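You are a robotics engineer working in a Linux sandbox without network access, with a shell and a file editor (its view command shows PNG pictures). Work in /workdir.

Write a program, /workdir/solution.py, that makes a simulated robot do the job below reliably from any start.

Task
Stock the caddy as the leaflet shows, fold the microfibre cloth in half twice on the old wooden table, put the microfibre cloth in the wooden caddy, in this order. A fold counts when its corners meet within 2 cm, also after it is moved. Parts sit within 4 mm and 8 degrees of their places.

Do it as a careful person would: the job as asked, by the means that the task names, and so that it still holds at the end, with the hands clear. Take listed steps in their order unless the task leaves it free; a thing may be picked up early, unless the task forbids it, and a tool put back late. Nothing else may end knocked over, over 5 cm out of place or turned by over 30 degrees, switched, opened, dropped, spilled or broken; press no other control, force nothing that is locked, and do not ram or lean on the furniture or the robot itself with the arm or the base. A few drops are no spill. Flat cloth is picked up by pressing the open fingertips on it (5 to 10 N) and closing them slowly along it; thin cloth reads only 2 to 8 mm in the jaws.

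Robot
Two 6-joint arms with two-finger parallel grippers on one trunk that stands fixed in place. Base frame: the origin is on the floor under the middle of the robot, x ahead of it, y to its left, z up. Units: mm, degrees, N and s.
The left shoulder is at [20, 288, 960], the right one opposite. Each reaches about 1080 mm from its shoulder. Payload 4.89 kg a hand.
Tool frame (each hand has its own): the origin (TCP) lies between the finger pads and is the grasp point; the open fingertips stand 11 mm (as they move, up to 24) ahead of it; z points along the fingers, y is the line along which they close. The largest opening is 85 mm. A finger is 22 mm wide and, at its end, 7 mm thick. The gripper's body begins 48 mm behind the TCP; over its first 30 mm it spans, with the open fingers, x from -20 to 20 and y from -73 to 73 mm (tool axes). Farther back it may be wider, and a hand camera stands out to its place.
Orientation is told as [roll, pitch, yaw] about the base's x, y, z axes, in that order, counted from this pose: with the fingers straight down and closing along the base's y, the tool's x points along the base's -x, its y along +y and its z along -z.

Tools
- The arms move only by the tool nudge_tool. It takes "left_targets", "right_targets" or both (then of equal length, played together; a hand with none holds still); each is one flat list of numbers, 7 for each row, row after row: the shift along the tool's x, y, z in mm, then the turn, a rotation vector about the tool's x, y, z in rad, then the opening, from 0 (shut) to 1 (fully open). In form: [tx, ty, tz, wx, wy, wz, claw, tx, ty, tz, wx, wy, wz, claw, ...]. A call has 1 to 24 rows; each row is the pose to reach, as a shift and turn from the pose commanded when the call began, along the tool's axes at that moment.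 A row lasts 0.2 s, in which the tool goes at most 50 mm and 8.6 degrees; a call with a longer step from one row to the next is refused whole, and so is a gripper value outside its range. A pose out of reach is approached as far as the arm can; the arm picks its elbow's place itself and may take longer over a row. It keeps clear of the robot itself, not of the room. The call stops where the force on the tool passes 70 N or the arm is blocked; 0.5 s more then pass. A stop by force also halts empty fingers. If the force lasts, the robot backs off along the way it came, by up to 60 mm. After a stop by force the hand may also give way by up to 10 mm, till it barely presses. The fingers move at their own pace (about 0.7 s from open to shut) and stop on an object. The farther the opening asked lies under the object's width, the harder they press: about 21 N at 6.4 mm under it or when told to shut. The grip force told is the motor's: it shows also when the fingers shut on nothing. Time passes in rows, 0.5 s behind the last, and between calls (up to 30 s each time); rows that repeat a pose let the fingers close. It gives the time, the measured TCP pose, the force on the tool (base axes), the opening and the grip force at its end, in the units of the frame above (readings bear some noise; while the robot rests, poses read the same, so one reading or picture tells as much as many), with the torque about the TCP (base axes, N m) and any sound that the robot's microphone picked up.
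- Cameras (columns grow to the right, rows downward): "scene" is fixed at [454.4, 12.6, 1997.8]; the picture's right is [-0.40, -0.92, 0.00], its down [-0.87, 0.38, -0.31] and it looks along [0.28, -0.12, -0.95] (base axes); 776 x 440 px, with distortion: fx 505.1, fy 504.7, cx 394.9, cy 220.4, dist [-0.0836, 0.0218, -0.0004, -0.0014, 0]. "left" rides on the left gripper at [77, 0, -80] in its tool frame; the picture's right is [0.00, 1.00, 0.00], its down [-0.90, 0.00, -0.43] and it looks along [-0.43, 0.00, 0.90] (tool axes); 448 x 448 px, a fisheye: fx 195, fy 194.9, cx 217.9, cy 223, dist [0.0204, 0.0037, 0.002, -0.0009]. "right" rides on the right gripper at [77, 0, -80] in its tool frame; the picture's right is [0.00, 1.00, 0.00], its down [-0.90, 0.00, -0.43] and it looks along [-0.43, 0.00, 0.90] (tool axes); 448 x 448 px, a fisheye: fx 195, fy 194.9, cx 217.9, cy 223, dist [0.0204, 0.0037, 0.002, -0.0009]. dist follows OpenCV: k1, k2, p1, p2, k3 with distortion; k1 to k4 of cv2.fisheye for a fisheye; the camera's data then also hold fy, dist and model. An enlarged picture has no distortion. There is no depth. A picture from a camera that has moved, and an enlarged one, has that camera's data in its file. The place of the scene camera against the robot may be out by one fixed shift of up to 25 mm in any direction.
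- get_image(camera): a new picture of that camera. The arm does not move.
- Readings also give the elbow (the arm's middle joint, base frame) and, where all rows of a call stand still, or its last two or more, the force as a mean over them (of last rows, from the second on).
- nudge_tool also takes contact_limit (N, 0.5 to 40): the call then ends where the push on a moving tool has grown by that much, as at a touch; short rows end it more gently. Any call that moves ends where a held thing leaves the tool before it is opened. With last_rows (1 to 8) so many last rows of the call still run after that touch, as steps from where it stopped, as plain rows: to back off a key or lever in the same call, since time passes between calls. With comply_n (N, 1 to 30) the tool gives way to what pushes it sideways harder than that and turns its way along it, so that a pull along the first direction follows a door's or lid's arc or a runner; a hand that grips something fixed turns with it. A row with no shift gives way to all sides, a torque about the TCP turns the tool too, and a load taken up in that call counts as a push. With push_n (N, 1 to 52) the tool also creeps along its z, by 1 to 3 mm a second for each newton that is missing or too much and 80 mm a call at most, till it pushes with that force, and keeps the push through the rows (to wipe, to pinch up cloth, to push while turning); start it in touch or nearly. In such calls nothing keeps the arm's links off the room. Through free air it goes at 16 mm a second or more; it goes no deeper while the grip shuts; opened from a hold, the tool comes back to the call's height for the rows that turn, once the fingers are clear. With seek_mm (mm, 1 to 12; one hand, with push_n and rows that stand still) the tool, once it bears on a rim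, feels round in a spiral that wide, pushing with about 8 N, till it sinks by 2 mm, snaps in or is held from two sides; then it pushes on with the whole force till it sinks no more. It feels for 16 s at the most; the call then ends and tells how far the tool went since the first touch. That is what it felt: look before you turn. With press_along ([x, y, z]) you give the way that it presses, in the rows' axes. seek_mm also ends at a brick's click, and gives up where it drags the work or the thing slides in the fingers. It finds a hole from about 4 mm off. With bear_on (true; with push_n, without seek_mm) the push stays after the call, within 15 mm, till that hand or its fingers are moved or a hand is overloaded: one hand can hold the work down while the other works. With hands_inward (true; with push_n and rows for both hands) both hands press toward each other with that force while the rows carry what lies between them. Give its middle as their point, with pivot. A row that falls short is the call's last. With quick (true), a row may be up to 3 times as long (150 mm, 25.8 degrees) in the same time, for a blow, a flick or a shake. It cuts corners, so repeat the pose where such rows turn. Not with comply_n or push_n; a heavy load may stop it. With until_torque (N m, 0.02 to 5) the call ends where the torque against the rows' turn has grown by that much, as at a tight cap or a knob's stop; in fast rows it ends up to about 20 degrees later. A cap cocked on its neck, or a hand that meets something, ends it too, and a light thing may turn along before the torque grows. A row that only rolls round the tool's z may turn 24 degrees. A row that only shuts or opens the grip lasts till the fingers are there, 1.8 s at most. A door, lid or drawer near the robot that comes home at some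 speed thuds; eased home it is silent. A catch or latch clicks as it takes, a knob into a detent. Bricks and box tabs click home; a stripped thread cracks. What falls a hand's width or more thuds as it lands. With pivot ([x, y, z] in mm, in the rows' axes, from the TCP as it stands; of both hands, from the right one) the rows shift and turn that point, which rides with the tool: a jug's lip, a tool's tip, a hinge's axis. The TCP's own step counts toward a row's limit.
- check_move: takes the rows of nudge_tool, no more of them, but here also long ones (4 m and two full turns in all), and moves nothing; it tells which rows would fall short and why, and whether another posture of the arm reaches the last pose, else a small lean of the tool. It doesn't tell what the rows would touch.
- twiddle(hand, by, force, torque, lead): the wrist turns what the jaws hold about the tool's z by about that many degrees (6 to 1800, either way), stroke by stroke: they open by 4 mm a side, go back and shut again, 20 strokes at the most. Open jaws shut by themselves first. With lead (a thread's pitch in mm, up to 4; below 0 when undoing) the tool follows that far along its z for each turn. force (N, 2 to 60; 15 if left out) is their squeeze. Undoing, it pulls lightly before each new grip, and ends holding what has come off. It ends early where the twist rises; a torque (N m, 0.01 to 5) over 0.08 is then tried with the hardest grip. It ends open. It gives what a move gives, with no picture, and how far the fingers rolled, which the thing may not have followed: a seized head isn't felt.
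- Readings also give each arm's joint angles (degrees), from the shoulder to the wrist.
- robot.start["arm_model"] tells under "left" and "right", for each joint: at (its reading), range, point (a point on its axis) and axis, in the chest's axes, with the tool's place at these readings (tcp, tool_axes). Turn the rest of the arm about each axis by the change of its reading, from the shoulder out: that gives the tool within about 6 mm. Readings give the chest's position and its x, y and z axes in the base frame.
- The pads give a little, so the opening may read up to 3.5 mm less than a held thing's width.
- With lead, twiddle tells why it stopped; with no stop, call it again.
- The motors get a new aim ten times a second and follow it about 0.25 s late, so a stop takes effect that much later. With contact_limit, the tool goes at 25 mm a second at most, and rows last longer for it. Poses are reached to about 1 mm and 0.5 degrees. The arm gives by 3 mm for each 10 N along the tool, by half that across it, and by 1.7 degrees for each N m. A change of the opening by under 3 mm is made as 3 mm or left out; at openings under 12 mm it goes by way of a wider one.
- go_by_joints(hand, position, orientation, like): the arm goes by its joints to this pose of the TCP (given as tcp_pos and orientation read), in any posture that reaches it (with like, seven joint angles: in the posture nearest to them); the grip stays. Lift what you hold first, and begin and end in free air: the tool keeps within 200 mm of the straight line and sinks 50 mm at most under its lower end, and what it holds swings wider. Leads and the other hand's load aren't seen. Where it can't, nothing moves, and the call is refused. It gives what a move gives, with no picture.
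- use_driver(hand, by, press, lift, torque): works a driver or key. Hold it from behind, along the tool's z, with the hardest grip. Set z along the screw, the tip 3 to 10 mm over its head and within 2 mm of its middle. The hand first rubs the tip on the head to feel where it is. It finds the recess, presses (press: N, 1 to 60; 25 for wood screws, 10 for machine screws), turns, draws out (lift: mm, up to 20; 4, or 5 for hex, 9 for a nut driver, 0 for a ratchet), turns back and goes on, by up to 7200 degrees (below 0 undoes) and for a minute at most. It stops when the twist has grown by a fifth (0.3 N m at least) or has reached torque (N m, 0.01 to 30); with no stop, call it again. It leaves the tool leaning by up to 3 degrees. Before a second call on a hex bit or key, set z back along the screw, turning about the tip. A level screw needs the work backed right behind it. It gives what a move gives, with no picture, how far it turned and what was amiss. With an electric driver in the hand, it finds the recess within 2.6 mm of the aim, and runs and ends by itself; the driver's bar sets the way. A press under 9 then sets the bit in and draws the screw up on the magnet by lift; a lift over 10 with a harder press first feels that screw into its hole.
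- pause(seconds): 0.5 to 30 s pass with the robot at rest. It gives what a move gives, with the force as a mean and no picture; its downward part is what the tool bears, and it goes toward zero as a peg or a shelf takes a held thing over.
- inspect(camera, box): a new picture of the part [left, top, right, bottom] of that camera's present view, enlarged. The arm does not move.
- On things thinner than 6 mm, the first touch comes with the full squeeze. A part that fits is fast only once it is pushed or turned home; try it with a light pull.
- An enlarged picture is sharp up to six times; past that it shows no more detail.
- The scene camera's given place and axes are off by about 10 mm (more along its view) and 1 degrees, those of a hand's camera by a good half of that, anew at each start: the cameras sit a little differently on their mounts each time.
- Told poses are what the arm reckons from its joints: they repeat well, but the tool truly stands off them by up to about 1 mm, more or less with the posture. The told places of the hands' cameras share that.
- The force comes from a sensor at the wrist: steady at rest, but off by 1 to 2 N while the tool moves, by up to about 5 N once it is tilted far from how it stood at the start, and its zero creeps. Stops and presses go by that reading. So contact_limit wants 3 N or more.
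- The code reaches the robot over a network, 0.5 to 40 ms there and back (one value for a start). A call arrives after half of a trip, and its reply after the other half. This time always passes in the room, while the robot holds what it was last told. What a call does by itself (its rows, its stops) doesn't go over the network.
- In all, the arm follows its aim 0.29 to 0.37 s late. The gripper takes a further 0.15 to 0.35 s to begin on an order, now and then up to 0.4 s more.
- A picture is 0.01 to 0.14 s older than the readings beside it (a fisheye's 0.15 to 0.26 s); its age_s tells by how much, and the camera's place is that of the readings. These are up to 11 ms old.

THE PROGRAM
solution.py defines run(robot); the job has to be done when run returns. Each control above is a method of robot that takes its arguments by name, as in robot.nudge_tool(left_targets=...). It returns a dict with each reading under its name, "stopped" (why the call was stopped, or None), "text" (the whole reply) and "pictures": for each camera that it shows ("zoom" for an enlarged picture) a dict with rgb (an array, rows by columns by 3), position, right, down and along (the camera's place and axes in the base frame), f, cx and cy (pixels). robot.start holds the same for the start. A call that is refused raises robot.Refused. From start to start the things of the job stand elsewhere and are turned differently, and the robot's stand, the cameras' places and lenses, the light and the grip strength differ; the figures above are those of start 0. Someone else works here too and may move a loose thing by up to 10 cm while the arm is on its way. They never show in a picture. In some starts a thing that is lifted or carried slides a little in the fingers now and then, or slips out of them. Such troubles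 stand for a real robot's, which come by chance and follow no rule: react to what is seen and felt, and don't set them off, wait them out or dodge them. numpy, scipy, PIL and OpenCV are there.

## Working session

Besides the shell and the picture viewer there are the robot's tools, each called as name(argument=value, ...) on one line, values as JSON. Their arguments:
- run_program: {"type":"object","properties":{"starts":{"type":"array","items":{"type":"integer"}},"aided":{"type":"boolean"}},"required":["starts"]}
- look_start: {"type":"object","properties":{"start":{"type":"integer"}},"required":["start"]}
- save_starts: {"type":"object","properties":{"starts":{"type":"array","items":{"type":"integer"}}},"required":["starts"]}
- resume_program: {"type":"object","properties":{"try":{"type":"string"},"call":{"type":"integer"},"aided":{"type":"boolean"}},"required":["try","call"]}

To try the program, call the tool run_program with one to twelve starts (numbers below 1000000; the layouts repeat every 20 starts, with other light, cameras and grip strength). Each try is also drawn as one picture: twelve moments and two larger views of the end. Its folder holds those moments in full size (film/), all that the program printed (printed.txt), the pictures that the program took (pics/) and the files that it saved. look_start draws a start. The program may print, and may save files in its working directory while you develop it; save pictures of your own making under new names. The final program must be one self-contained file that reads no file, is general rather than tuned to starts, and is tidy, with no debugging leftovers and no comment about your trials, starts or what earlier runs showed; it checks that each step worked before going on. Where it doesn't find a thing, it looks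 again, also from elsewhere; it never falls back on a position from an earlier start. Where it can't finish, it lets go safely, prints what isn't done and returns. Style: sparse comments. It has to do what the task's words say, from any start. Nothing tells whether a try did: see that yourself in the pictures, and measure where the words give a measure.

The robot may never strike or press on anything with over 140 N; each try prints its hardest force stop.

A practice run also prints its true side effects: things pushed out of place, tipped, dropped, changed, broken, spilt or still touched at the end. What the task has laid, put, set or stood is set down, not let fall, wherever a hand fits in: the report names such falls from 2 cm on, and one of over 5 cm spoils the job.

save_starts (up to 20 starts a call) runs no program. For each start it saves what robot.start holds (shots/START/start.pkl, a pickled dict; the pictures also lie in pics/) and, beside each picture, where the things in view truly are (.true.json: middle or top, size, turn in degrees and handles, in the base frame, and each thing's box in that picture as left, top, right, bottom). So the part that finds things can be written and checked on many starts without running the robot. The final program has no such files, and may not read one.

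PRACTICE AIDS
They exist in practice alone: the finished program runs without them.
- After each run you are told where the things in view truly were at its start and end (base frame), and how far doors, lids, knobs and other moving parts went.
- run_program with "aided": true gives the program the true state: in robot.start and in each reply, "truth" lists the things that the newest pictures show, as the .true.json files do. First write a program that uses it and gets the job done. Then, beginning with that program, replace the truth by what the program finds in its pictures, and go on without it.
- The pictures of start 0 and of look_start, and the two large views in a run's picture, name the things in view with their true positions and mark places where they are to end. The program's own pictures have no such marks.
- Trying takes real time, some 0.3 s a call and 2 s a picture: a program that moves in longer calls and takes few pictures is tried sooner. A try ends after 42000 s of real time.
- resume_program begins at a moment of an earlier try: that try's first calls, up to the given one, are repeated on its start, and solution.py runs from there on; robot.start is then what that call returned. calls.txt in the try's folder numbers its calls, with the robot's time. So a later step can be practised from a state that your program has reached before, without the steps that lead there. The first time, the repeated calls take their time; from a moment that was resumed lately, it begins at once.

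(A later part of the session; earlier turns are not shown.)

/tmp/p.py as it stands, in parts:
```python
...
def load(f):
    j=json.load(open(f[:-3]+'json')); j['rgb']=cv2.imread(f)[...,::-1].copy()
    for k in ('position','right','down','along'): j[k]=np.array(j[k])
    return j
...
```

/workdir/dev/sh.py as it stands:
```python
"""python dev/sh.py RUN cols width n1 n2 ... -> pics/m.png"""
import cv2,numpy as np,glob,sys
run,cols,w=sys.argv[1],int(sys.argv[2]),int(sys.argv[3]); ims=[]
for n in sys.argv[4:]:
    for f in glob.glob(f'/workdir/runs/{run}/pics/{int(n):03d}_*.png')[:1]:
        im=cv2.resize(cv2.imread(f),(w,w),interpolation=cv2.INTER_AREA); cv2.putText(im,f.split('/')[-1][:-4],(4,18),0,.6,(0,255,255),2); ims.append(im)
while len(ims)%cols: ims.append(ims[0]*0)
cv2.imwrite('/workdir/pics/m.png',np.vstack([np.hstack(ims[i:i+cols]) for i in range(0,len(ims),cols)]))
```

run_program(starts=[560,561,563,564,565,566,568,569,574,579,581,587])

```text
start 560: the program ran to its end; ended at 505 s after 243 calls; force stops 0; side effects: none; picture: runs/062_start560/film.png
truly, at the start (base frame, mm): wooden caddy middle [730.0, -178.0, 765.0], turned -90.0 degrees; orange screw jar middle [574.0, -337.0, 780.0], turned 13.0 degrees; green grease tub middle [591.0, -418.0, 776.0], turned -176.0 degrees; blue cleaner can middle [662.0, -322.0, 806.0], turned -71.0 degrees; yellow oil bottle middle [955.0, -360.0, 801.0], turned -166.0 degrees; small black torch middle [817.0, -436.0, 809.0], turned 41.0 degrees; red round brush middle [727.0, -393.0, 803.0], turned -77.0 degrees; microfibre cloth middle [700.0, 125.0, 753.0], its own corners [[553.0, 310.0, 754.0], [519.0, -11.0, 753.0], [839.0, -53.0, 754.0], [874.0, 269.0, 753.0]],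 100% lying open; old wooden table top [890.0, 150.0, 750.0], turned -90.0 degrees; wooden caddy top [676.0, -178.0, 756.0], turned -90.0 degrees
truly, at the end (base frame, mm): wooden caddy middle [730.0, -178.0, 765.0], turned -90.0 degrees; orange screw jar middle [850.0, -238.0, 786.0], turned 12.0 degrees; green grease tub middle [853.0, -122.0, 782.0], turned -166.0 degrees; blue cleaner can middle [806.0, -179.0, 812.0], turned -70.0 degrees; yellow oil bottle middle [799.0, -255.0, 807.0], turned 149.0 degrees; small black torch middle [868.0, -179.0, 815.0], turned 41.0 degrees; red round brush middle [800.0, -103.0, 809.0], turned -151.0 degrees; microfibre cloth middle [679.0, -174.0, 768.0], its own corners [[592.0, -254.0, 767.0], [606.0, -253.0, 777.0], [605.0, -249.0, 759.0], [601.0, -253.0, 764.0]], 27% lying open; old wooden table top [890.0, 150.0, 750.0], turned -90.0 degrees; wooden caddy top [676.0, -178.0, 756.0], turned -90.0 degrees; vice jaw middle [490.0, 630.0, 820.0], slid to 0.0 (shut 0.0, open 80.0); vice screw bar middle [415.0, 630.0, 796.0], turned to 0.0 degrees (shut 0.0, open 200.0)
truly, parts that move: vice jaw slides from 0 (shut) to 80 (open) mm: 0 at the start, 0 to 0 on the way, 0 at the end; vice screw bar turns from 0 (shut) to 200 (open) degrees: 0 at the start, 0 to 0 on the way, 0 at the end
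Done: the caddy is stocked, and the cloth lies in it, folded twice.

start 561: the program ran to its end; ended at 412 s after 203 calls; force stops 0; side effects: none; picture: runs/062_start561/film.png
truly, at the start (base frame, mm): wooden caddy middle [698.0, -45.0, 765.0], turned -90.0 degrees; orange screw jar middle [534.0, -260.0, 780.0], turned -48.0 degrees; green grease tub middle [734.0, -195.0, 776.0], turned 138.0 degrees; blue cleaner can middle [920.0, -193.0, 806.0], turned 117.0 degrees; yellow oil bottle middle [842.0, -247.0, 801.0], turned -49.0 degrees; small black torch middle [916.0, -115.0, 809.0], turned 91.0 degrees; red round brush middle [605.0, -225.0, 803.0], turned -70.0 degrees; microfibre cloth middle [760.0, 253.0, 753.0], its own corners [[575.0, 400.0, 754.0], [613.0, 79.0, 753.0], [934.0, 111.0, 754.0], [896.0, 432.0, 753.0]], 100% lying open; old wooden table top [890.0, 300.0, 750.0], turned -90.0 degrees; wooden caddy top [643.0, -45.0, 756.0], turned -90.0 degrees
truly, at the end (base frame, mm): wooden caddy middle [697.0, -44.0, 765.0], turned -90.0 degrees; orange screw jar middle [816.0, -101.0, 786.0], turned -49.0 degrees; green grease tub middle [818.0, 14.0, 782.0], turned 138.0 degrees; blue cleaner can middle [772.0, -44.0, 812.0], turned 131.0 degrees; yellow oil bottle middle [765.0, -120.0, 807.0], turned -87.0 degrees; small black torch middle [834.0, -44.0, 815.0], turned 84.0 degrees; red round brush middle [765.0, 33.0, 809.0], turned -146.0 degrees; microfibre cloth middle [646.0, -35.0, 768.0], its own corners [[560.0, -112.0, 768.0], [569.0, -115.0, 776.0], [573.0, -117.0, 759.0], [564.0, -105.0, 763.0]], 27% lying open; old wooden table top [890.0, 300.0, 750.0], turned -90.0 degrees; wooden caddy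 top [642.0, -44.0, 756.0], turned -90.0 degrees; vice jaw middle [490.0, 780.0, 820.0], slid to 0.0 (shut 0.0, open 80.0); vice screw bar middle [415.0, 780.0, 796.0], turned to 0.0 degrees (shut 0.0, open 200.0)
truly, parts that move: vice jaw slides from 0 (shut) to 80 (open) mm: 0 at the start, 0 to 0 on the way, 0 at the end; vice screw bar turns from 0 (shut) to 200 (open) degrees: 0 at the start, 0 to 0 on the way, 0 at the end
Done: the caddy is stocked, and the cloth lies in it, folded twice.

start 563: the program ran to its end; ended at 447 s after 211 calls; force stops 0; side effects: none; picture: runs/062_start563/film.png
truly, at the start (base frame, mm): wooden caddy middle [668.0, -184.0, 765.0], turned -92.0 degrees; orange screw jar middle [842.0, -378.0, 780.0], turned -126.0 degrees; green grease tub middle [531.0, -407.0, 776.0], turned -71.0 degrees; blue cleaner can middle [654.0, -363.0, 806.0], turned -85.0 degrees; yellow oil bottle middle [725.0, -339.0, 801.0], turned 103.0 degrees; small black torch middle [462.0, -405.0, 809.0], turned -10.0 degrees; red round brush middle [686.0, -415.0, 803.0], turned -128.0 degrees; microfibre cloth middle [697.0, 112.0, 753.0], its own corners [[503.0, 248.0, 754.0], [561.0, -70.0, 753.0], [879.0, -19.0, 754.0], [822.0, 299.0, 753.0]], 100% lying open; old wooden table top [840.0, 150.0, 750.0], turned -90.0 degrees; wooden caddy top [614.0, -182.0, 756.0], turned -92.0 degrees
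truly, at the end (base frame, mm): wooden caddy middle [668.0, -184.0, 765.0], turned -92.0 degrees; orange screw jar middle [786.0, -247.0, 786.0], turned -126.0 degrees; green grease tub middle [792.0, -132.0, 782.0], turned -71.0 degrees; blue cleaner can middle [743.0, -188.0, 812.0], turned -85.0 degrees; yellow oil bottle middle [733.0, -262.0, 807.0], turned 21.0 degrees; small black torch middle [805.0, -189.0, 815.0], turned -10.0 degrees; red round brush middle [740.0, -112.0, 809.0], turned 149.0 degrees; microfibre cloth middle [619.0, -175.0, 768.0], its own corners [[527.0, -248.0, 769.0], [540.0, -250.0, 777.0], [536.0, -247.0, 759.0], [534.0, -245.0, 764.0]], 26% lying open; old wooden table top [840.0, 150.0, 750.0], turned -90.0 degrees; wooden caddy top [614.0, -182.0, 756.0], turned -92.0 degrees; vice jaw middle [440.0, 630.0, 820.0], slid to 0.0 (shut 0.0, open 80.0); vice screw bar middle [365.0, 630.0, 796.0], turned to 0.0 degrees (shut 0.0, open 200.0); leaflet middle [1000.0, -1.0, 883.0], turned -100.0 degrees; tumbler middle [750.0, 500.0, 796.0], turned -90.0 degrees
truly, parts that move: vice jaw slides from 0 (shut) to 80 (open) mm: 0 at the start, 0 to 0 on the way, 0 at the end; vice screw bar turns from 0 (shut) to 200 (open) degrees: 0 at the start, 0 to 0 on the way, 0 at the end
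Done: the caddy is stocked, and the cloth lies in it, folded twice.

start 564: the program ran to its end; ended at 429 s after 212 calls; force stops 0; side effects: none; picture: runs/062_start564/film.png
truly, at the start (base frame, mm): wooden caddy middle [690.0, -135.0, 765.0], turned -87.0 degrees; orange screw jar middle [495.0, -327.0, 780.0], turned 145.0 degrees; green grease tub middle [587.0, -296.0, 776.0], turned -70.0 degrees; blue cleaner can middle [974.0, -210.0, 806.0], turned -67.0 degrees; yellow oil bottle middle [783.0, -374.0, 801.0], turned -39.0 degrees; small black torch middle [868.0, -293.0, 809.0], turned 1.0 degrees; red round brush middle [705.0, -288.0, 803.0], turned -92.0 degrees; microfibre cloth middle [668.0, 205.0, 753.0], its own corners [[465.0, 327.0, 754.0], [546.0, 14.0, 753.0], [860.0, 88.0, 754.0], [779.0, 401.0, 753.0]], 100% lying open; old wooden table top [840.0, 200.0, 750.0], turned -90.0 degrees; wooden caddy top [636.0, -138.0, 756.0], turned -87.0 degrees
truly, at the end (base frame, mm): wooden caddy middle [690.0, -134.0, 765.0], turned -87.0 degrees; orange screw jar middle [813.0, -184.0, 786.0], turned 145.0 degrees; green grease tub middle [808.0, -69.0, 782.0], turned -71.0 degrees; blue cleaner can middle [766.0, -131.0, 812.0], turned -59.0 degrees; yellow oil bottle middle [762.0, -206.0, 807.0], turned -77.0 degrees; small black torch middle [827.0, -125.0, 815.0], turned 1.0 degrees; red round brush middle [755.0, -54.0, 809.0], turned -163.0 degrees; microfibre cloth middle [637.0, -127.0, 768.0], its own corners [[554.0, -209.0, 768.0], [565.0, -210.0, 777.0], [565.0, -210.0, 759.0], [559.0, -203.0, 764.0]], 27% lying open; old wooden table top [840.0, 200.0, 750.0], turned -90.0 degrees; wooden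 caddy top [635.0, -137.0, 756.0], turned -87.0 degrees; vice jaw middle [440.0, 680.0, 820.0], slid to 0.0 (shut 0.0, open 80.0); vice screw bar middle [365.0, 680.0, 796.0], turned to 0.0 degrees (shut 0.0, open 200.0); tumbler middle [750.0, 550.0, 796.0], turned -90.0 degrees
truly, parts that move: vice jaw slides from 0 (shut) to 80 (open) mm: 0 at the start, 0 to 0 on the way, 0 at the end; vice screw bar turns from 0 (shut) to 200 (open) degrees: 0 at the start, 0 to 0 on the way, 0 at the end
Done: the caddy is stocked, and the cloth lies in it, folded twice.

start 565: the program ran to its end; ended at 437 s after 211 calls; force stops 0; side effects: none; picture: runs/062_start565/film.png
truly, at the start (base frame, mm): wooden caddy middle [678.0, -143.0, 765.0], turned -90.0 degrees; orange screw jar middle [522.0, -328.0, 780.0], turned 2.0 degrees; green grease tub middle [644.0, -310.0, 776.0], turned -93.0 degrees; blue cleaner can middle [912.0, -333.0, 806.0], turned 153.0 degrees; yellow oil bottle middle [834.0, -379.0, 801.0], turned -28.0 degrees; small black torch middle [756.0, -325.0, 809.0], turned -168.0 degrees; red round brush middle [729.0, -375.0, 803.0], turned -81.0 degrees; microfibre cloth middle [680.0, 223.0, 753.0], its own corners [[509.0, 386.0, 754.0], [518.0, 63.0, 753.0], [841.0, 66.0, 754.0], [832.0, 389.0, 753.0]], 100% lying open; old wooden table top [840.0, 200.0, 750.0], turned -90.0 degrees; wooden caddy top [624.0, -143.0, 756.0], turned -90.0 degrees
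truly, at the end (base frame, mm): wooden caddy middle [679.0, -143.0, 765.0], turned -90.0 degrees; orange screw jar middle [800.0, -201.0, 786.0], turned 2.0 degrees; green grease tub middle [801.0, -86.0, 782.0], turned -93.0 degrees; blue cleaner can middle [755.0, -143.0, 812.0], turned 145.0 degrees; yellow oil bottle middle [748.0, -219.0, 807.0], turned 2.0 degrees; small black torch middle [817.0, -142.0, 815.0], turned -168.0 degrees; red round brush middle [748.0, -66.0, 809.0], turned -165.0 degrees; microfibre cloth middle [626.0, -139.0, 768.0], its own corners [[546.0, -223.0, 768.0], [558.0, -225.0, 776.0], [558.0, -222.0, 759.0], [554.0, -221.0, 764.0]], 27% lying open; old wooden table top [840.0, 200.0, 750.0], turned -90.0 degrees; wooden caddy top [624.0, -143.0, 756.0], turned -90.0 degrees; vice jaw middle [440.0, 680.0, 820.0], slid to 0.0 (shut 0.0, open 80.0); vice screw bar middle [365.0, 680.0, 796.0], turned to 0.0 degrees (shut 0.0, open 200.0); tumbler middle [750.0, 550.0, 796.0], turned -90.0 degrees
truly, parts that move: vice jaw slides from 0 (shut) to 80 (open) mm: 0 at the start, 0 to 0 on the way, 0 at the end; vice screw bar turns from 0 (shut) to 200 (open) degrees: 0 at the start, 0 to 0 on the way, 0 at the end
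Done: the caddy is stocked, and the cloth lies in it, folded twice.

start 566: the program ran to its end; ended at 456 s after 215 calls; force stops 0; side effects: none; picture: runs/062_start566/film.png
truly, at the start (base frame, mm): wooden caddy middle [722.0, -184.0, 765.0], turned -87.0 degrees; orange screw jar middle [534.0, -348.0, 780.0], turned 60.0 degrees; green grease tub middle [743.0, -342.0, 776.0], turned -72.0 degrees; blue cleaner can middle [561.0, -428.0, 806.0], turned -101.0 degrees; yellow oil bottle middle [938.0, -328.0, 801.0], turned 58.0 degrees; small black torch middle [796.0, -416.0, 809.0], turned -5.0 degrees; red round brush middle [677.0, -394.0, 803.0], turned -95.0 degrees; microfibre cloth middle [721.0, 116.0, 753.0], its own corners [[570.0, 298.0, 754.0], [543.0, -24.0, 753.0], [863.0, -59.0, 754.0], [892.0, 263.0, 753.0]], 100% lying open; old wooden table top [890.0, 150.0, 750.0], turned -90.0 degrees; wooden caddy top [668.0, -186.0, 756.0], turned -87.0 degrees
truly, at the end (base frame, mm): wooden caddy middle [722.0, -184.0, 765.0], turned -87.0 degrees; orange screw jar middle [846.0, -236.0, 786.0], turned 58.0 degrees; green grease tub middle [842.0, -121.0, 782.0], turned -72.0 degrees; blue cleaner can middle [799.0, -180.0, 812.0], turned -101.0 degrees; yellow oil bottle middle [795.0, -257.0, 807.0], turned -167.0 degrees; small black torch middle [859.0, -176.0, 815.0], turned -5.0 degrees; red round brush middle [787.0, -104.0, 809.0], turned -170.0 degrees; microfibre cloth middle [668.0, -182.0, 768.0], its own corners [[586.0, -266.0, 768.0], [600.0, -269.0, 777.0], [597.0, -263.0, 759.0], [595.0, -262.0, 764.0]], 27% lying open; old wooden table top [890.0, 150.0, 750.0], turned -90.0 degrees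; wooden caddy top [668.0, -186.0, 756.0], turned -87.0 degrees; vice jaw middle [490.0, 630.0, 820.0], slid to 0.0 (shut 0.0, open 80.0); vice screw bar middle [415.0, 630.0, 796.0], turned to 0.0 degrees (shut 0.0, open 200.0); leaflet middle [1054.0, -38.0, 883.0], turned -92.0 degrees
truly, parts that move: vice jaw slides from 0 (shut) to 80 (open) mm: 0 at the start, 0 to 0 on the way, 0 at the end; vice screw bar turns from 0 (shut) to 200 (open) degrees: 0 at the start, 0 to 0 on the way, 0 at the end
Done: the caddy is stocked, and the cloth lies in it, folded twice.

start 568: the program ran to its end; ended at 424 s after 207 calls; force stops 0; side effects: none; picture: runs/062_start568/film.png
truly, at the start (base frame, mm): wooden caddy middle [687.0, -43.0, 765.0], turned -90.0 degrees; orange screw jar middle [584.0, -208.0, 780.0], turned 5.0 degrees; green grease tub middle [775.0, -261.0, 776.0], turned -66.0 degrees; blue cleaner can middle [899.0, -132.0, 806.0], turned -12.0 degrees; yellow oil bottle middle [995.0, -226.0, 801.0], turned -85.0 degrees; small black torch middle [900.0, -206.0, 809.0], turned -12.0 degrees; red round brush middle [700.0, -234.0, 803.0], turned -113.0 degrees; microfibre cloth middle [721.0, 296.0, 753.0], its own corners [[572.0, 480.0, 754.0], [540.0, 158.0, 753.0], [860.0, 119.0, 754.0], [893.0, 441.0, 753.0]], 100% lying open; old wooden table top [890.0, 300.0, 750.0], turned -90.0 degrees; wooden caddy top [633.0, -42.0, 756.0], turned -90.0 degrees
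truly, at the end (base frame, mm): wooden caddy middle [687.0, -42.0, 765.0], turned -90.0 degrees; orange screw jar middle [807.0, -100.0, 786.0], turned 1.0 degrees; green grease tub middle [809.0, 15.0, 782.0], turned -68.0 degrees; blue cleaner can middle [764.0, -42.0, 812.0], turned -12.0 degrees; yellow oil bottle middle [756.0, -119.0, 807.0], turned -123.0 degrees; small black torch middle [825.0, -43.0, 815.0], turned -12.0 degrees; red round brush middle [756.0, 34.0, 809.0], turned -173.0 degrees; microfibre cloth middle [633.0, -38.0, 768.0], its own corners [[545.0, -113.0, 765.0], [556.0, -119.0, 776.0], [562.0, -121.0, 759.0], [556.0, -113.0, 764.0]], 27% lying open; old wooden table top [890.0, 300.0, 750.0], turned -90.0 degrees; wooden caddy top [633.0, -42.0, 756.0], turned -90.0 degrees; vice jaw middle [490.0, 780.0, 820.0], slid to 0.0 (shut 0.0, open 80.0); vice screw bar middle [415.0, 780.0, 796.0], turned to 0.0 degrees (shut 0.0, open 200.0)
truly, parts that move: vice jaw slides from 0 (shut) to 80 (open) mm: 0 at the start, 0 to 0 on the way, 0 at the end; vice screw bar turns from 0 (shut) to 200 (open) degrees: 0 at the start, 0 to 0 on the way, 0 at the end
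Done: the caddy is stocked, and the cloth lies in it, folded twice.

start 569: the program ran to its end; ended at 429 s after 210 calls; force stops 0; side effects: none; picture: runs/062_start569/film.png
truly, at the start (base frame, mm): wooden caddy middle [632.0, -157.0, 765.0], turned -90.0 degrees; orange screw jar middle [569.0, -312.0, 780.0], turned -98.0 degrees; green grease tub middle [712.0, -386.0, 776.0], turned 70.0 degrees; blue cleaner can middle [868.0, -179.0, 806.0], turned 130.0 degrees; yellow oil bottle middle [847.0, -265.0, 801.0], turned -93.0 degrees; small black torch middle [488.0, -312.0, 809.0], turned 94.0 degrees; red round brush middle [657.0, -316.0, 803.0], turned -118.0 degrees; microfibre cloth middle [659.0, 183.0, 753.0], its own corners [[518.0, 373.0, 754.0], [473.0, 52.0, 753.0], [792.0, 1.0, 754.0], [837.0, 322.0, 753.0]], 100% lying open; old wooden table top [840.0, 200.0, 750.0], turned -90.0 degrees; wooden caddy top [578.0, -157.0, 756.0], turned -90.0 degrees
truly, at the end (base frame, mm): wooden caddy middle [632.0, -157.0, 765.0], turned -90.0 degrees; orange screw jar middle [753.0, -216.0, 786.0], turned -98.0 degrees; green grease tub middle [755.0, -100.0, 782.0], turned 69.0 degrees; blue cleaner can middle [708.0, -159.0, 812.0], turned 130.0 degrees; yellow oil bottle middle [701.0, -235.0, 807.0], turned -131.0 degrees; small black torch middle [770.0, -158.0, 815.0], turned 94.0 degrees; red round brush middle [701.0, -83.0, 809.0], turned 159.0 degrees; microfibre cloth middle [579.0, -150.0, 768.0], its own corners [[494.0, -228.0, 769.0], [504.0, -230.0, 777.0], [500.0, -227.0, 759.0], [497.0, -224.0, 764.0]], 27% lying open; old wooden table top [840.0, 200.0, 750.0], turned -90.0 degrees; wooden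 caddy top [578.0, -157.0, 756.0], turned -90.0 degrees; vice jaw middle [440.0, 680.0, 820.0], slid to 0.0 (shut 0.0, open 80.0); vice screw bar middle [365.0, 680.0, 796.0], turned to 0.0 degrees (shut 0.0, open 200.0); tumbler middle [750.0, 550.0, 796.0], turned -90.0 degrees
truly, parts that move: vice jaw slides from 0 (shut) to 80 (open) mm: 0 at the start, 0 to 0 on the way, 0 at the end; vice screw bar turns from 0 (shut) to 200 (open) degrees: 0 at the start, 0 to 0 on the way, 0 at the end
Done: the caddy is stocked, and the cloth lies in it, folded twice.

start 574: the program ran to its end; ended at 436 s after 195 calls; force stops 0; side effects: none; picture: runs/062_start574/film.png
truly, at the start (base frame, mm): wooden caddy middle [731.0, -183.0, 765.0], turned -88.0 degrees; orange screw jar middle [677.0, -357.0, 780.0], turned 96.0 degrees; green grease tub middle [588.0, -339.0, 776.0], turned -100.0 degrees; blue cleaner can middle [584.0, -440.0, 806.0], turned -61.0 degrees; yellow oil bottle middle [835.0, -401.0, 801.0], turned -178.0 degrees; small black torch middle [1026.0, -310.0, 809.0], turned 103.0 degrees; red round brush middle [744.0, -370.0, 803.0], turned -79.0 degrees; microfibre cloth middle [796.0, 116.0, 753.0], its own corners [[600.0, 249.0, 754.0], [663.0, -68.0, 753.0], [981.0, -12.0, 754.0], [918.0, 305.0, 753.0]], 100% lying open; old wooden table top [940.0, 150.0, 750.0], turned -90.0 degrees; wooden caddy top [677.0, -185.0, 756.0], turned -88.0 degrees
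truly, at the end (base frame, mm): wooden caddy middle [731.0, -183.0, 765.0], turned -88.0 degrees; orange screw jar middle [855.0, -236.0, 786.0], turned 98.0 degrees; green grease tub middle [851.0, -120.0, 782.0], turned -97.0 degrees; blue cleaner can middle [808.0, -179.0, 812.0], turned -80.0 degrees; yellow oil bottle middle [804.0, -257.0, 807.0], turned -176.0 degrees; small black torch middle [869.0, -175.0, 815.0], turned -140.0 degrees; red round brush middle [821.0, -144.0, 791.0], turned -148.0 degrees; microfibre cloth middle [796.0, 116.0, 753.0], its own corners [[600.0, 249.0, 754.0], [663.0, -68.0, 753.0], [981.0, -12.0, 754.0], [918.0, 305.0, 753.0]], 100% lying open; old wooden table top [940.0, 150.0, 750.0], turned -90.0 degrees; wooden caddy top [677.0, -186.0, 756.0], turned -88.0 degrees; vice jaw middle [540.0, 630.0, 820.0], slid to 0.0 (shut 0.0, open 80.0); vice screw bar middle [465.0, 630.0, 796.0], turned to 0.0 degrees (shut 0.0, open 200.0)
truly, parts that move: vice jaw slides from 0 (shut) to 80 (open) mm: 0 at the start, 0 to 0 on the way, 0 at the end; vice screw bar turns from 0 (shut) to 200 (open) degrees: 0 at the start, 0 to 0 on the way, 0 at the end
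Stopped at putting the brush in its hole: no grip within reach. Not done: putting the brush in its hole, checking the stocked caddy, the first fold, the second fold, putting the cloth in the caddy

start 579: the program ran to its end; ended at 446 s after 212 calls; force stops 0; side effects: none; picture: runs/062_start579/film.png
truly, at the start (base frame, mm): wooden caddy middle [762.0, -96.0, 765.0], turned -91.0 degrees; orange screw jar middle [629.0, -278.0, 780.0], turned -50.0 degrees; green grease tub middle [830.0, -306.0, 776.0], turned -79.0 degrees; blue cleaner can middle [987.0, -277.0, 806.0], turned 95.0 degrees; yellow oil bottle middle [896.0, -319.0, 801.0], turned -89.0 degrees; small black torch middle [913.0, -247.0, 809.0], turned -14.0 degrees; red round brush middle [756.0, -321.0, 803.0], turned -90.0 degrees; microfibre cloth middle [772.0, 272.0, 753.0], its own corners [[642.0, 469.0, 754.0], [579.0, 152.0, 753.0], [895.0, 83.0, 754.0], [958.0, 400.0, 753.0]], 100% lying open; old wooden table top [940.0, 250.0, 750.0], turned -90.0 degrees; wooden caddy top [707.0, -95.0, 756.0], turned -91.0 degrees
truly, at the end (base frame, mm): wooden caddy middle [762.0, -96.0, 765.0], turned -91.0 degrees; orange screw jar middle [881.0, -156.0, 786.0], turned -72.0 degrees; green grease tub middle [885.0, -40.0, 782.0], turned -79.0 degrees; blue cleaner can middle [838.0, -97.0, 812.0], turned 96.0 degrees; yellow oil bottle middle [829.0, -173.0, 807.0], turned -88.0 degrees; small black torch middle [900.0, -98.0, 815.0], turned -22.0 degrees; red round brush middle [832.0, -21.0, 809.0], turned -166.0 degrees; microfibre cloth middle [711.0, -90.0, 768.0], its own corners [[620.0, -164.0, 765.0], [630.0, -168.0, 776.0], [637.0,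 -169.0, 759.0], [630.0, -160.0, 763.0]], 27% lying open; old wooden table top [940.0, 250.0, 750.0], turned -90.0 degrees; wooden caddy top [707.0, -95.0, 756.0], turned -91.0 degrees; vice jaw middle [540.0, 730.0, 820.0], slid to 0.0 (shut 0.0, open 80.0); vice screw bar middle [465.0, 730.0, 796.0], turned to 0.0 degrees (shut 0.0, open 200.0); leaflet middle [1104.0, 36.0, 883.0], turned -76.0 degrees
truly, parts that move: vice jaw slides from 0 (shut) to 80 (open) mm: 0 at the start, 0 to 0 on the way, 0 at the end; vice screw bar turns from 0 (shut) to 200 (open) degrees: 0 at the start, 0 to 0 on the way, 0 at the end
Done: the caddy is stocked, and the cloth lies in it, folded twice.

start 581: the program ran to its end; ended at 423 s after 207 calls; force stops 0; side effects: none; picture: runs/062_start581/film.png
truly, at the start (base frame, mm): wooden caddy middle [698.0, -45.0, 765.0], turned -90.0 degrees; orange screw jar middle [534.0, -260.0, 780.0], turned -48.0 degrees; green grease tub middle [734.0, -195.0, 776.0], turned 138.0 degrees; blue cleaner can middle [920.0, -193.0, 806.0], turned 117.0 degrees; yellow oil bottle middle [842.0, -247.0, 801.0], turned -49.0 degrees; small black torch middle [916.0, -115.0, 809.0], turned 91.0 degrees; red round brush middle [605.0, -225.0, 803.0], turned -70.0 degrees; microfibre cloth middle [760.0, 253.0, 753.0], its own corners [[575.0, 400.0, 754.0], [613.0, 79.0, 753.0], [934.0, 111.0, 754.0], [896.0, 432.0, 753.0]], 100% lying open; old wooden table top [890.0, 300.0, 750.0], turned -90.0 degrees; wooden caddy top [643.0, -45.0, 756.0], turned -90.0 degrees
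truly, at the end (base frame, mm): wooden caddy middle [698.0, -45.0, 765.0], turned -90.0 degrees; orange screw jar middle [817.0, -103.0, 786.0], turned -49.0 degrees; green grease tub middle [820.0, 12.0, 782.0], turned 139.0 degrees; blue cleaner can middle [773.0, -46.0, 812.0], turned 132.0 degrees; yellow oil bottle middle [767.0, -121.0, 807.0], turned -86.0 degrees; small black torch middle [835.0, -45.0, 815.0], turned 84.0 degrees; red round brush middle [766.0, 31.0, 809.0], turned -138.0 degrees; microfibre cloth middle [641.0, -41.0, 768.0], its own corners [[555.0, -118.0, 768.0], [567.0, -120.0, 777.0], [568.0, -125.0, 759.0], [562.0, -117.0, 764.0]], 27% lying open; old wooden table top [890.0, 300.0, 750.0], turned -90.0 degrees; wooden caddy top [643.0, -45.0, 756.0], turned -90.0 degrees; vice jaw middle [490.0, 780.0, 820.0], slid to 0.0 (shut 0.0, open 80.0); vice screw bar middle [415.0, 780.0, 796.0], turned to 0.0 degrees (shut 0.0, open 200.0)
truly, parts that move: vice jaw slides from 0 (shut) to 80 (open) mm: 0 at the start, 0 to 0 on the way, 0 at the end; vice screw bar turns from 0 (shut) to 200 (open) degrees: 0 at the start, 0 to 0 on the way, 0 at the end
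Done: the caddy is stocked, and the cloth lies in it, folded twice.

start 587: the program ran to its end; ended at 441 s after 207 calls; force stops 0; side effects: none; picture: runs/062_start587/film.png
truly, at the start (base frame, mm): wooden caddy middle [748.0, -131.0, 765.0], turned -89.0 degrees; orange screw jar middle [688.0, -296.0, 780.0], turned 10.0 degrees; green grease tub middle [828.0, -351.0, 776.0], turned 2.0 degrees; blue cleaner can middle [762.0, -304.0, 806.0], turned -98.0 degrees; yellow oil bottle middle [910.0, -367.0, 801.0], turned -10.0 degrees; small black torch middle [855.0, -276.0, 809.0], turned -133.0 degrees; red round brush middle [769.0, -367.0, 803.0], turned -93.0 degrees; microfibre cloth middle [753.0, 187.0, 753.0], its own corners [[569.0, 336.0, 754.0], [604.0, 15.0, 753.0], [926.0, 43.0, 754.0], [891.0, 365.0, 753.0]], 100% lying open; old wooden table top [940.0, 200.0, 750.0], turned -90.0 degrees; wooden caddy top [694.0, -132.0, 756.0], turned -89.0 degrees
truly, at the end (base frame, mm): wooden caddy middle [748.0, -131.0, 765.0], turned -89.0 degrees; orange screw jar middle [868.0, -187.0, 786.0], turned 26.0 degrees; green grease tub middle [868.0, -70.0, 782.0], turned 25.0 degrees; blue cleaner can middle [825.0, -129.0, 812.0], turned -76.0 degrees; yellow oil bottle middle [818.0, -206.0, 807.0], turned -18.0 degrees; small black torch middle [885.0, -127.0, 815.0], turned -117.0 degrees; red round brush middle [815.0, -53.0, 809.0], turned -161.0 degrees; microfibre cloth middle [703.0, -117.0, 768.0], its own corners [[616.0, -199.0, 766.0], [629.0, -197.0, 777.0], [631.0, -195.0, 759.0], [627.0, -196.0, 764.0]], 27% lying open; old wooden table top [940.0, 200.0, 750.0], turned -90.0 degrees; wooden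 caddy top [694.0, -132.0, 756.0], turned -89.0 degrees; vice jaw middle [540.0, 680.0, 820.0], slid to 0.0 (shut 0.0, open 80.0); vice screw bar middle [465.0, 680.0, 796.0], turned to 0.0 degrees (shut 0.0, open 200.0); leaflet middle [1087.0, -85.0, 883.0], turned -97.0 degrees
truly, parts that move: vice jaw slides from 0 (shut) to 80 (open) mm: 0 at the start, 0 to 0 on the way, 0 at the end; vice screw bar turns from 0 (shut) to 200 (open) degrees: 0 at the start, 0 to 0 on the way, 0 at the end
Done: the caddy is stocked, and the cloth lies in it, folded twice.
```

```bash
cd /workdir; python - <<'E'
import glob,json,os
out=[]
for f in sorted(glob.glob(f'runs/062_start574/pics/*.json')):
    j=json.load(open(f)); b=os.path.basename(f)[:-5]
    p=j.get('position')
    if p and ('right' in b or 'zoom' in b) and int(b[:3])>115: out.append('%s%s(%d,%d,%d)'%(b[:3],'z' if 'zoom' in b else '',*p))
print(' '.join(out))
E
sed -n 120,196p runs/062_start574/calls.txt | tr '\n' ';'
```

```text
116z(864,-211,966) 126(925,-283,956) 128(925,-284,938) 132z(925,-284,903) 135(807,-217,953) 136z(807,-217,953) 138(883,-285,957) 139z(883,-285,957) 148(754,-447,994) 150(754,-448,968) 155z(754,-446,895) 158(672,-301,945) 159z(672,-301,945) 163(693,-107,945) 164z(693,-107,945) 166(736,-58,945) 167z(736,-58,945) 169(749,-58,962) 170z(749,-58,962) 177(748,-56,1001) 179(790,-53,1009) 182(822,-43,994) 188(749,-133,1090) 190(799,-245,1089) 195(750,-171,1090) 197(800,-282,1090) 201(749,-208,1089) 203(799,-320,1089) 208(750,-247,1090) 210(799,-358,1090) 214(750,-285,1089) 217(798,-395,1090) 221(749,-322,1090) 223(799,-432,1089)
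120 268.4 s nudge_tool;121 269.4 s nudge_tool;122 274.0 s nudge_tool;123 274.0 s get_image;124 276.8 s nudge_tool;125 276.8 s get_image;126 278.8 s nudge_tool;127 282.4 s nudge_tool;128 284.2 s nudge_tool;129 284.2 s inspect;130 292.9 s nudge_tool;131 294.3 s nudge_tool;132 294.3 s get_image;133 295.2 s inspect;134 304.7 s nudge_tool;135 306.2 s nudge_tool;136 306.2 s get_image;137 306.3 s inspect;138 310.3 s nudge_tool;139 310.4 s get_image;140 311.2 s inspect;141 313.7 s nudge_tool;142 313.7 s get_image;143 314.5 s inspect;144 316.3 s nudge_tool;145 318.5 s nudge_tool;146 320.0 s nudge_tool;147 322.1 s nudge_tool;148 323.3 s nudge_tool;149 323.3 s get_image;150 328.0 s nudge_tool;151 328.1 s get_image;152 329.9 s nudge_tool;153 333.4 s nudge_tool;154 333.4 s get_image;155 335.0 s nudge_tool;156 341.2 s nudge_tool;157 342.0 s nudge_tool;158 345.9 s nudge_tool;159 345.9 s get_image;160 348.8 s nudge_tool;161 348.8 s get_image;162 357.2 s nudge_tool;163 358.0 s nudge_tool;164 360.9 s nudge_tool;165 360.9 s get_image;166 364.0 s nudge_tool;167 364.0 s get_image;168 372.4 s nudge_tool;169 373.2 s nudge_tool;170 376.3 s nudge_tool;171 376.3 s get_image;172 379.4 s nudge_tool;173 379.4 s get_image;174 387.6 s nudge_tool;175 388.4 s nudge_tool;176 391.5 s nudge_tool;177 391.5 s get_image;178 394.6 s nudge_tool;179 394.6 s get_image;180 402.7 s nudge_tool;181 403.6 s nudge_tool;182 406.4 s nudge_tool;183 406.5 s get_image;184 410.1 s nudge_tool;185 410.1 s get_image;186 418.5 s nudge_tool;187 419.4 s nudge_tool;188 422.2 s nudge_tool;189 422.2 s get_image;190 425.1 s nudge_tool;191 425.1 s get_image;192 432.4 s nudge_tool;193 433.3 s nudge_tool;194 435.0 s nudge_tool;195 435.8 s nudge_tool;
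```

```bash
cd /workdir && python dev/sh.py 062_start574 4 380 155 159 164 166 167 169 170 177 179 182 188 190
```

```text
(no output)
```

View /workdir/pics/m.png

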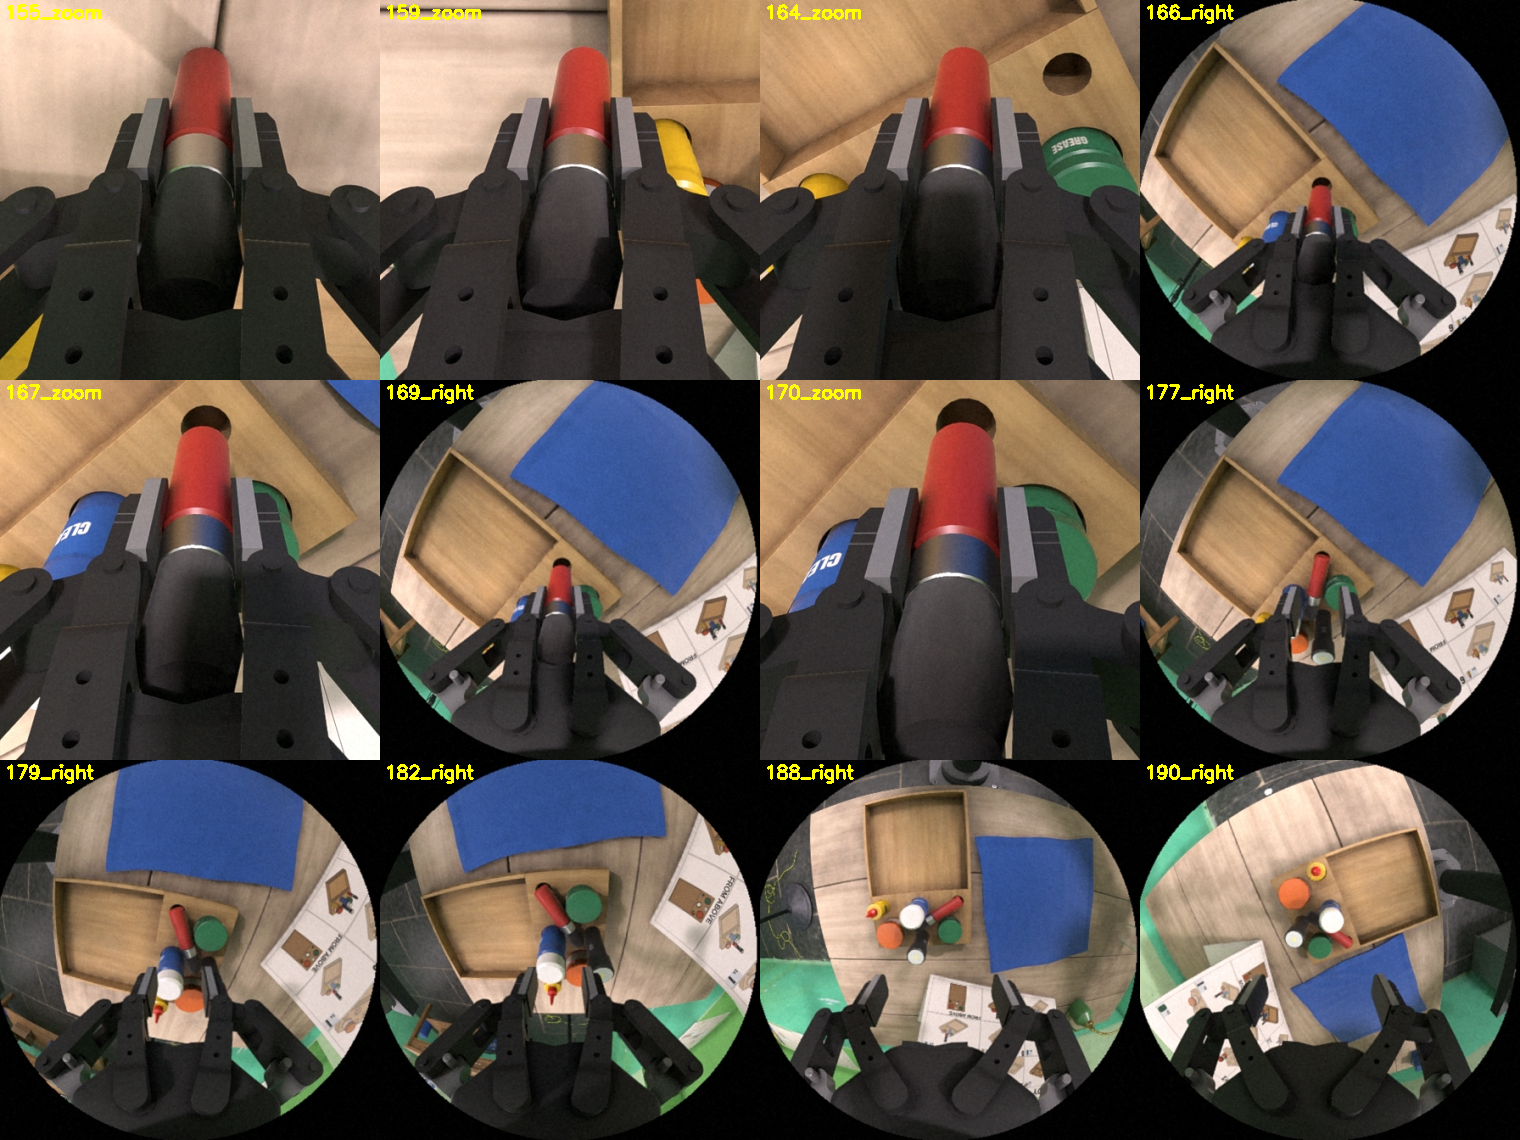

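```bash
cd /workdir && cat dev/items.py; cat runs/062_start574/pics/167_zoom.json; cat dev/lib.py
```

```text
SIDEWAYS = grid(np.arange(-8, 9, 2), np.arange(-8, 9, 2), [0]).reshape(-1, 3)
STANDING, LYING, LEANING = np.array([[9, 9, 0, 0, 0], [5, 0, 5, 0, 6], [5, 3, 5, 6, 6]])


def upright(axis):
    """A frame whose z is the axis."""
    x = unit(np.cross([0.0, 1.0, 0.0] if abs(axis[2]) > 0.8 else UP, axis))
    return np.c_[x, np.cross(axis, x), axis]


class Thing:
    """One of the round items, by the middle of its foot and its axis."""

    def __init__(self, kind, foot, axis=UP):
        self.kind, self.foot, self.axis = kind, np.array(foot, float), unit(axis)
        self.frame = upright(self.axis)
        self.length = kind.parts[-1][1]
        self.radius = max(part[2] for part in kind.parts)
        self.middle = self.foot + self.axis * self.length / 2
        self.stands = self.axis[2] > 0.96

    def moved(self, p, R):
        return Thing(self.kind, p + R @ self.foot, R @ self.axis)

    def cloud(self):
        P = [[0, 0, z] + r * ring(int(r) + 6) for a, b, r, _ in self.kind.parts
             for z in np.linspace(a, b, int((b - a) / 9) + 2)]
        P += [[0, 0, z] + r * ring(int(r) + 1) for z in (0, self.length) for r in (0, self.kind.parts[-1][2] / 2)]
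        return self.foot + np.vstack(P) @ self.frame.T

    def blocks(self, eye, P, grow=0.0, reach=1.0):
        """Which lines of sight from the eye to the points pass through it."""
        o, d = (eye - self.foot) @ self.frame, (P - eye) @ self.frame
        dz = np.where(np.abs(d[..., 2]) < 1e-6, 1e-6, d[..., 2])
        closest = -(d[..., :2] @ o[:2]) / np.maximum((d[..., :2] ** 2).sum(-1), 1e-9)
        hit = np.zeros(P.shape[:-1], bool)
        for a, b, r, _ in self.kind.parts:
            ta, tb = (a - grow - o[2]) / dz, (b + grow - o[2]) / dz
            lo, hi = np.maximum(np.minimum(ta, tb), 0), np.minimum(np.maximum(ta, tb), reach)
            t = np.clip(closest, lo, hi)[..., None]
            hit |= (lo < hi) & (np.linalg.norm(o[:2] + t * d[..., :2], axis=-1) < r + grow)
        return hit

    def outline(self, view, things=()):
        """Points and tangents, in its own frame, of its contour and of the borders between its colours."""
        eye = (view.eye - self.foot) @ self.frame
        P, T, border = [], [], []
        parts = self.kind.parts
        for i, (a, b, r, colour) in enumerate(parts):
            n = ring(int(3 * r) + 4)
            for z, other in ((a, parts[max(i - 1, 0)][3]), (b, colour)):
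                P.append([0, 0, z] + r * n)
                T.append(np.cross(UP, n))
                border += [other != colour] * len(n)
            if np.hypot(*eye[:2]) > r + 1:
                angle = np.degrees(np.arccos(r / np.hypot(*eye[:2])))
                count = max(0, int((b - a) / 2.5))
                for side in (-1, 1):
                    edge = r * turn(heading(eye) + side * angle)[:, 0]
                    P.append(edge + np.linspace(a, b, count + 2)[1:-1, None] * UP)
                    T.append(np.tile(UP, (count, 1)))
                    border += [False] * count
        P, T = np.vstack(P), np.vstack(T)
        W = self.foot + P @ self.frame.T
        ok = np.where(border, ~self.blocks(view.eye, W, -0.1), ~self.blocks(view.eye, W, -0.1, 9.0))
        ok &= view.sees(W, things)
        return P[ok], T[ok]

    def skin(self):
        """Points, normals, areas and colours of its surface, in its own frame."""
        P, N, area, colours = [], [], [], []
        parts = self.kind.parts
        for a, b, r, colour in parts:
            count = int((b - a) / 10) + 1
            for z in np.linspace(a, b, 2 * count + 1)[1::2]:
                P.append([0, 0, z] + 0.9 * r * ring(8))
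                N.append(ring(8))
                area += [(b - a) / count * r * np.pi / 4] * 8
                colours += [colour] * 8
        for (_, _, r, colour), z, side in ((parts[0], 0, -1), (parts[-1], self.length, 1)):
            P.append([0, 0, z] + 0.75 * r * ring(8))
            N.append(np.tile(side * UP, (8, 1)))
            area += [r * r * np.pi / 8] * 8
            colours += [colour] * 8
        return np.vstack(P), np.vstack(N), np.array(area), colours


def fit_thing(view, thing, slack, things=(), reaches=(3, 2, 1.2)):
    """Refines a thing's pose from its edges. slack: how far it may shift and tilt along its own axes."""
    def place(q):
        q = q * slack
        return thing.foot + thing.frame @ q[:3], thing.frame @ Rot.from_rotvec([q[3] / 60, q[4] / 60, 0]).as_matrix()

    def outline(q):
        o, R = place(q)
        now = Thing(thing.kind, o, R[:, 2])
        return [v @ now.frame.T @ R for v in now.outline(view, things)]

    o, R = place(track(view, np.zeros(5), outline, place, reaches, lambda q: np.repeat(0.4 * q, 12)))
    return Thing(thing.kind, o, R[:, 2])


def colour_match(views, kind, feet, axis, things=()):
    """How well the pictures' colours fit the item at each of these feet, from 0 to 1."""
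    model = Thing(kind, np.zeros(3), axis)
    P, N, area, colours = model.skin()
    level = np.round(2 * P[:, 2] / model.length).astype(int)
    P, N, ends, colours = P @ model.frame.T, N @ model.frame.T, N[:, 2] != 0, np.array(colours)
    spine = feet[:, None] + np.outer([0.1, 0.5, 0.9], axis) * model.length
    groups = [(name, end, (colours == name) & (ends == end))
              for name in set(colours) - {'any'} for end in (False, True)]
    hits, shown, weights = np.zeros((3, len(groups), len(feet)))
    around, count = np.zeros((2, len(feet)))
    for view in views:
        line = view.eye - spine[:, 1]
        size = (view.f[0] / np.linalg.norm(line, axis=1)) ** 2
        seen, line = view.sees(spine, things), unit(line)
        weight = np.maximum(line @ N.T - 0.25, 0) * area * size[:, None]
        for i, (name, end, group) in enumerate(groups):
            w = weight[:, group] * seen[:, level[group]]
            glare = 0.25 * (end and name in HUES)
            if name in HUES and abs(axis[2]) < 0.5:
                glare = np.maximum(glare, 0.65 * view.shows('burnt', feet[:, None] + P[group]))
            hits[i] += (w * np.maximum(view.shows(name, feet[:, None] + P[group]), glare)).sum(1)
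            shown[i] += w.sum(1)
            weights[i] += weight[:, group].sum(1) + 0.03 * (not end) * area[group].sum() * size
        side = unit(np.cross(axis, line) + 1e-6)[:, None] * (model.radius + 7)
        out = view.shows(kind.parts[0][3], np.concatenate([spine + side, spine - side], 1))
        around += (out * np.tile(seen, 2)).mean(1)
        count += seen.mean(1)
    share = np.sqrt(weights) / np.maximum(np.sqrt(weights).sum(0), 1e-6)
    match = np.exp((share * np.log(0.02 + (hits + 0.01 * weights) / (shown + 0.05 * weights + 1e-6))).sum(0))
    return match * (1 - 0.6 * around / np.maximum(count, 1e-6)) * ramp(count, 0.3, 0.9)


def edge_match(view, thing, things=()):
    P, T = thing.outline(view, things)
    return view.support(thing.foot + P @ thing.frame.T, T @ thing.frame.T).mean() if len(P) > 15 else 0.0


def settle(views, thing, shifts, things):
    """Tries small shifts of a guess against colours and edges: rating, thing and the picture that shows it best."""
    outlines = [thing.outline(view, things) for view in views]
    i = np.argmax([len(P) * v.f[0] / np.linalg.norm(v.eye - thing.middle) for v, (P, _) in zip(views, outlines)])
    view, (P, T) = views[i], outlines[i]
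    if len(P) < 15:
        return 0.0, thing, view
    edges = view.contrast(thing.foot + P @ thing.frame.T, T @ thing.frame.T, shifts)
    rating = edges * np.sqrt(colour_match(views, thing.kind, thing.foot + shifts, thing.axis, things))
    return rating.max(), Thing(thing.kind, thing.foot + shifts[rating.argmax()], thing.axis), view


def best_thing(views, kind, guesses, things, keep=10):
    """The best of the guesses, a list of (feet, axis), fitted to the pictures, and its rating from 0 to 1."""
    ranked = []
    for feet, axis in guesses:
        match = colour_match(views, kind, feet, axis, things) if len(feet) else np.zeros(1)
        for _ in range(8):
            i = match.argmax()
            if match[i] > 0.15:
                ranked.append((match[i], Thing(kind, feet[i], axis)))
                match = match * (np.linalg.norm(feet - feet[i], axis=1) > 14)
    ranked.sort(key=lambda r: -r[0])
    ranked = sorted((settle(views, thing, SIDEWAYS, things) for _, thing in ranked[:keep]), key=lambda r: -r[0])
    best = None, 0.0
    for rough, thing, view in ranked[:3]:
        if rough > 0.75 * ranked[0][0]:
            rise = abs(thing.axis[2])
            thing = fit_thing(view, thing, STANDING if rise > 0.9 else LYING if rise < 0.1 else LEANING, things)
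            colours = colour_match(views, kind, thing.foot[None], thing.axis, things)[0]
            best = max(best, (thing, colours * edge_match(view, thing, things)), key=lambda b: b[1])
    return best


def fallen(kind, spots, ground):
    """Guesses for an item that lies, leans or stands on its head with its middle over one of the spots."""
    length = kind.parts[-1][1]
    along, radii = np.array([(z - length / 2, r) for a, b, r, _ in kind.parts for z in (a, (a + b) / 2, b)]).T
    guesses = [(spots + length * UP, -UP)] if length < 70 else []
    for yaw, rise in grid(np.arange(0, 360, 15), [-18, 0, 18]).reshape(-1, 2):
        axis = turn(yaw) @ turn(rise, [0, -1, 0])[:, 0]
        under = ground(spots[:, None] + np.outer(along, axis))
        middles = np.c_[spots[:, :2], (under + radii - along * axis[2]).max(1)]
        guesses.append((middles[(rise == 0) | (rise * (under[:, -1] - under[:, 0]) > 0)] - axis * length / 2, axis))
    return guesses


def held_thing(view, held, things):
    """Where the held item lies in the tool's frame now, and a rating: it may have slid or swung in the fingers."""
    p, R, _ = view.hand
    kind = held.kind
    grip = held.foot - held.axis * (held.foot[2] - 14) / held.axis[2] if held.axis[2] < -0.7 else held.middle
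    best = held, 0.0
    for swings, sides in (([-5, -2.5, 0, 2.5, 5], [0]), (np.arange(-40, 41, 5), np.arange(-12, 13, 3))):
        guesses = [held.moved(p, R)]
        for swing in swings:
            S = turn(swing, [0, 1, 0])
            thing = held.moved(grip - S @ grip, S)
            slides = grid(np.arange(kind.hold[0] - held.length - 8, 7), sides).reshape(-1, 2)
            slides = slides @ [thing.axis, np.cross([0, 1, 0], thing.axis)] @ R.T
            guesses.append(settle([view], thing.moved(p, R), slides, things)[:2])
        for thing in guesses[:1] + [g[1] for g in sorted(guesses[1:], key=lambda g: -g[0])[:3]]:
            for slack in ([1, 1, 1, 0, 0], [1, 1, 1, 0.6, 0.6]):
                thing = fit_thing(view, thing, np.array(slack), things, (2, 1.2))
                colours = colour_match([view], kind, thing.foot[None], thing.axis, things)[0]
                now = thing.moved(-p @ R, R.T)
                rating = edge_match(view, thing, things) * np.sqrt(colours)
                rating -= min(0.12, 1.2 * np.linalg.norm(now.axis - held.axis))
                best = max(best, (now, rating), key=lambda b: b[1])
        if best[1] > 0.5:
            break
    return best
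{"position": [736.3, -58.3, 945.8], "right": [0.6108, 0.7917, -0.0035], "down": [0.7167, -0.551, 0.4275], "along": [0.3366, -0.2636, -0.904], "f": 484.4, "cx": 250.8, "cy": 65.2, "age_s": 0.231}import sys,pickle,os,time
for f in os.environ.get('PARTS','head geo see').split():
    exec(open(f'/workdir/dev/{f}.py').read())
np.set_printoptions(precision=2, suppress=True, linewidth=200)
def load(r): return pickle.load(open(f'/workdir/runs/{r}/log.pkl','rb'))
def V(e,fix=np.zeros(6)): return View(e['pic'],fix,(e['p'],e['R'],e['w']))
def sheet(ims,cols,name='pics/m.png'):
    h=max(i.shape[0] for i in ims); w=max(i.shape[1] for i in ims)
    ims=[np.pad(i,((0,h-i.shape[0]),(0,w-i.shape[1]),(0,0))) for i in ims]
    while len(ims)%cols: ims.append(ims[0]*0)
    cv2.imwrite(name,np.vstack([np.hstack(ims[i:i+cols]) for i in range(0,len(ims),cols)])[...,::-1])
def dots(im,uv,col=(0,255,255),k=1):
    for u in uv*k+(k-1)/2:
        if 0<=u[0]<im.shape[1]-.5 and 0<=u[1]<im.shape[0]-.5: im[int(round(u[1])),int(round(u[0]))]=col
    return im
kind=lambda n:([k for k in KINDS if k.name.split()[-1] in n]+[None])[0]
def logs(): 
    F=pickle.load(open('/workdir/dev/fix.pkl','rb'))
    for s in range(4):
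        L,T=load(f'014_start{s}'); yield s,[e for e in L if e['pic'].get('model')=='fisheye'],T,F[s]
    for s in (4,5,6,7,8,9,14,19):
        L,T=load(f'016_start{s}'); yield s,L,T,T['fix']
def truths(T): return {kind(n).name:Thing(kind(n),at(t['centre'],t['foot_top_z'][0])) for k,t in T.items() if isinstance(k,tuple) for n in [k[0]] if kind(n) and 'oil can' not in n and 'green oil' not in n and t['size'][2]<125 and 'vice' not in n}
```

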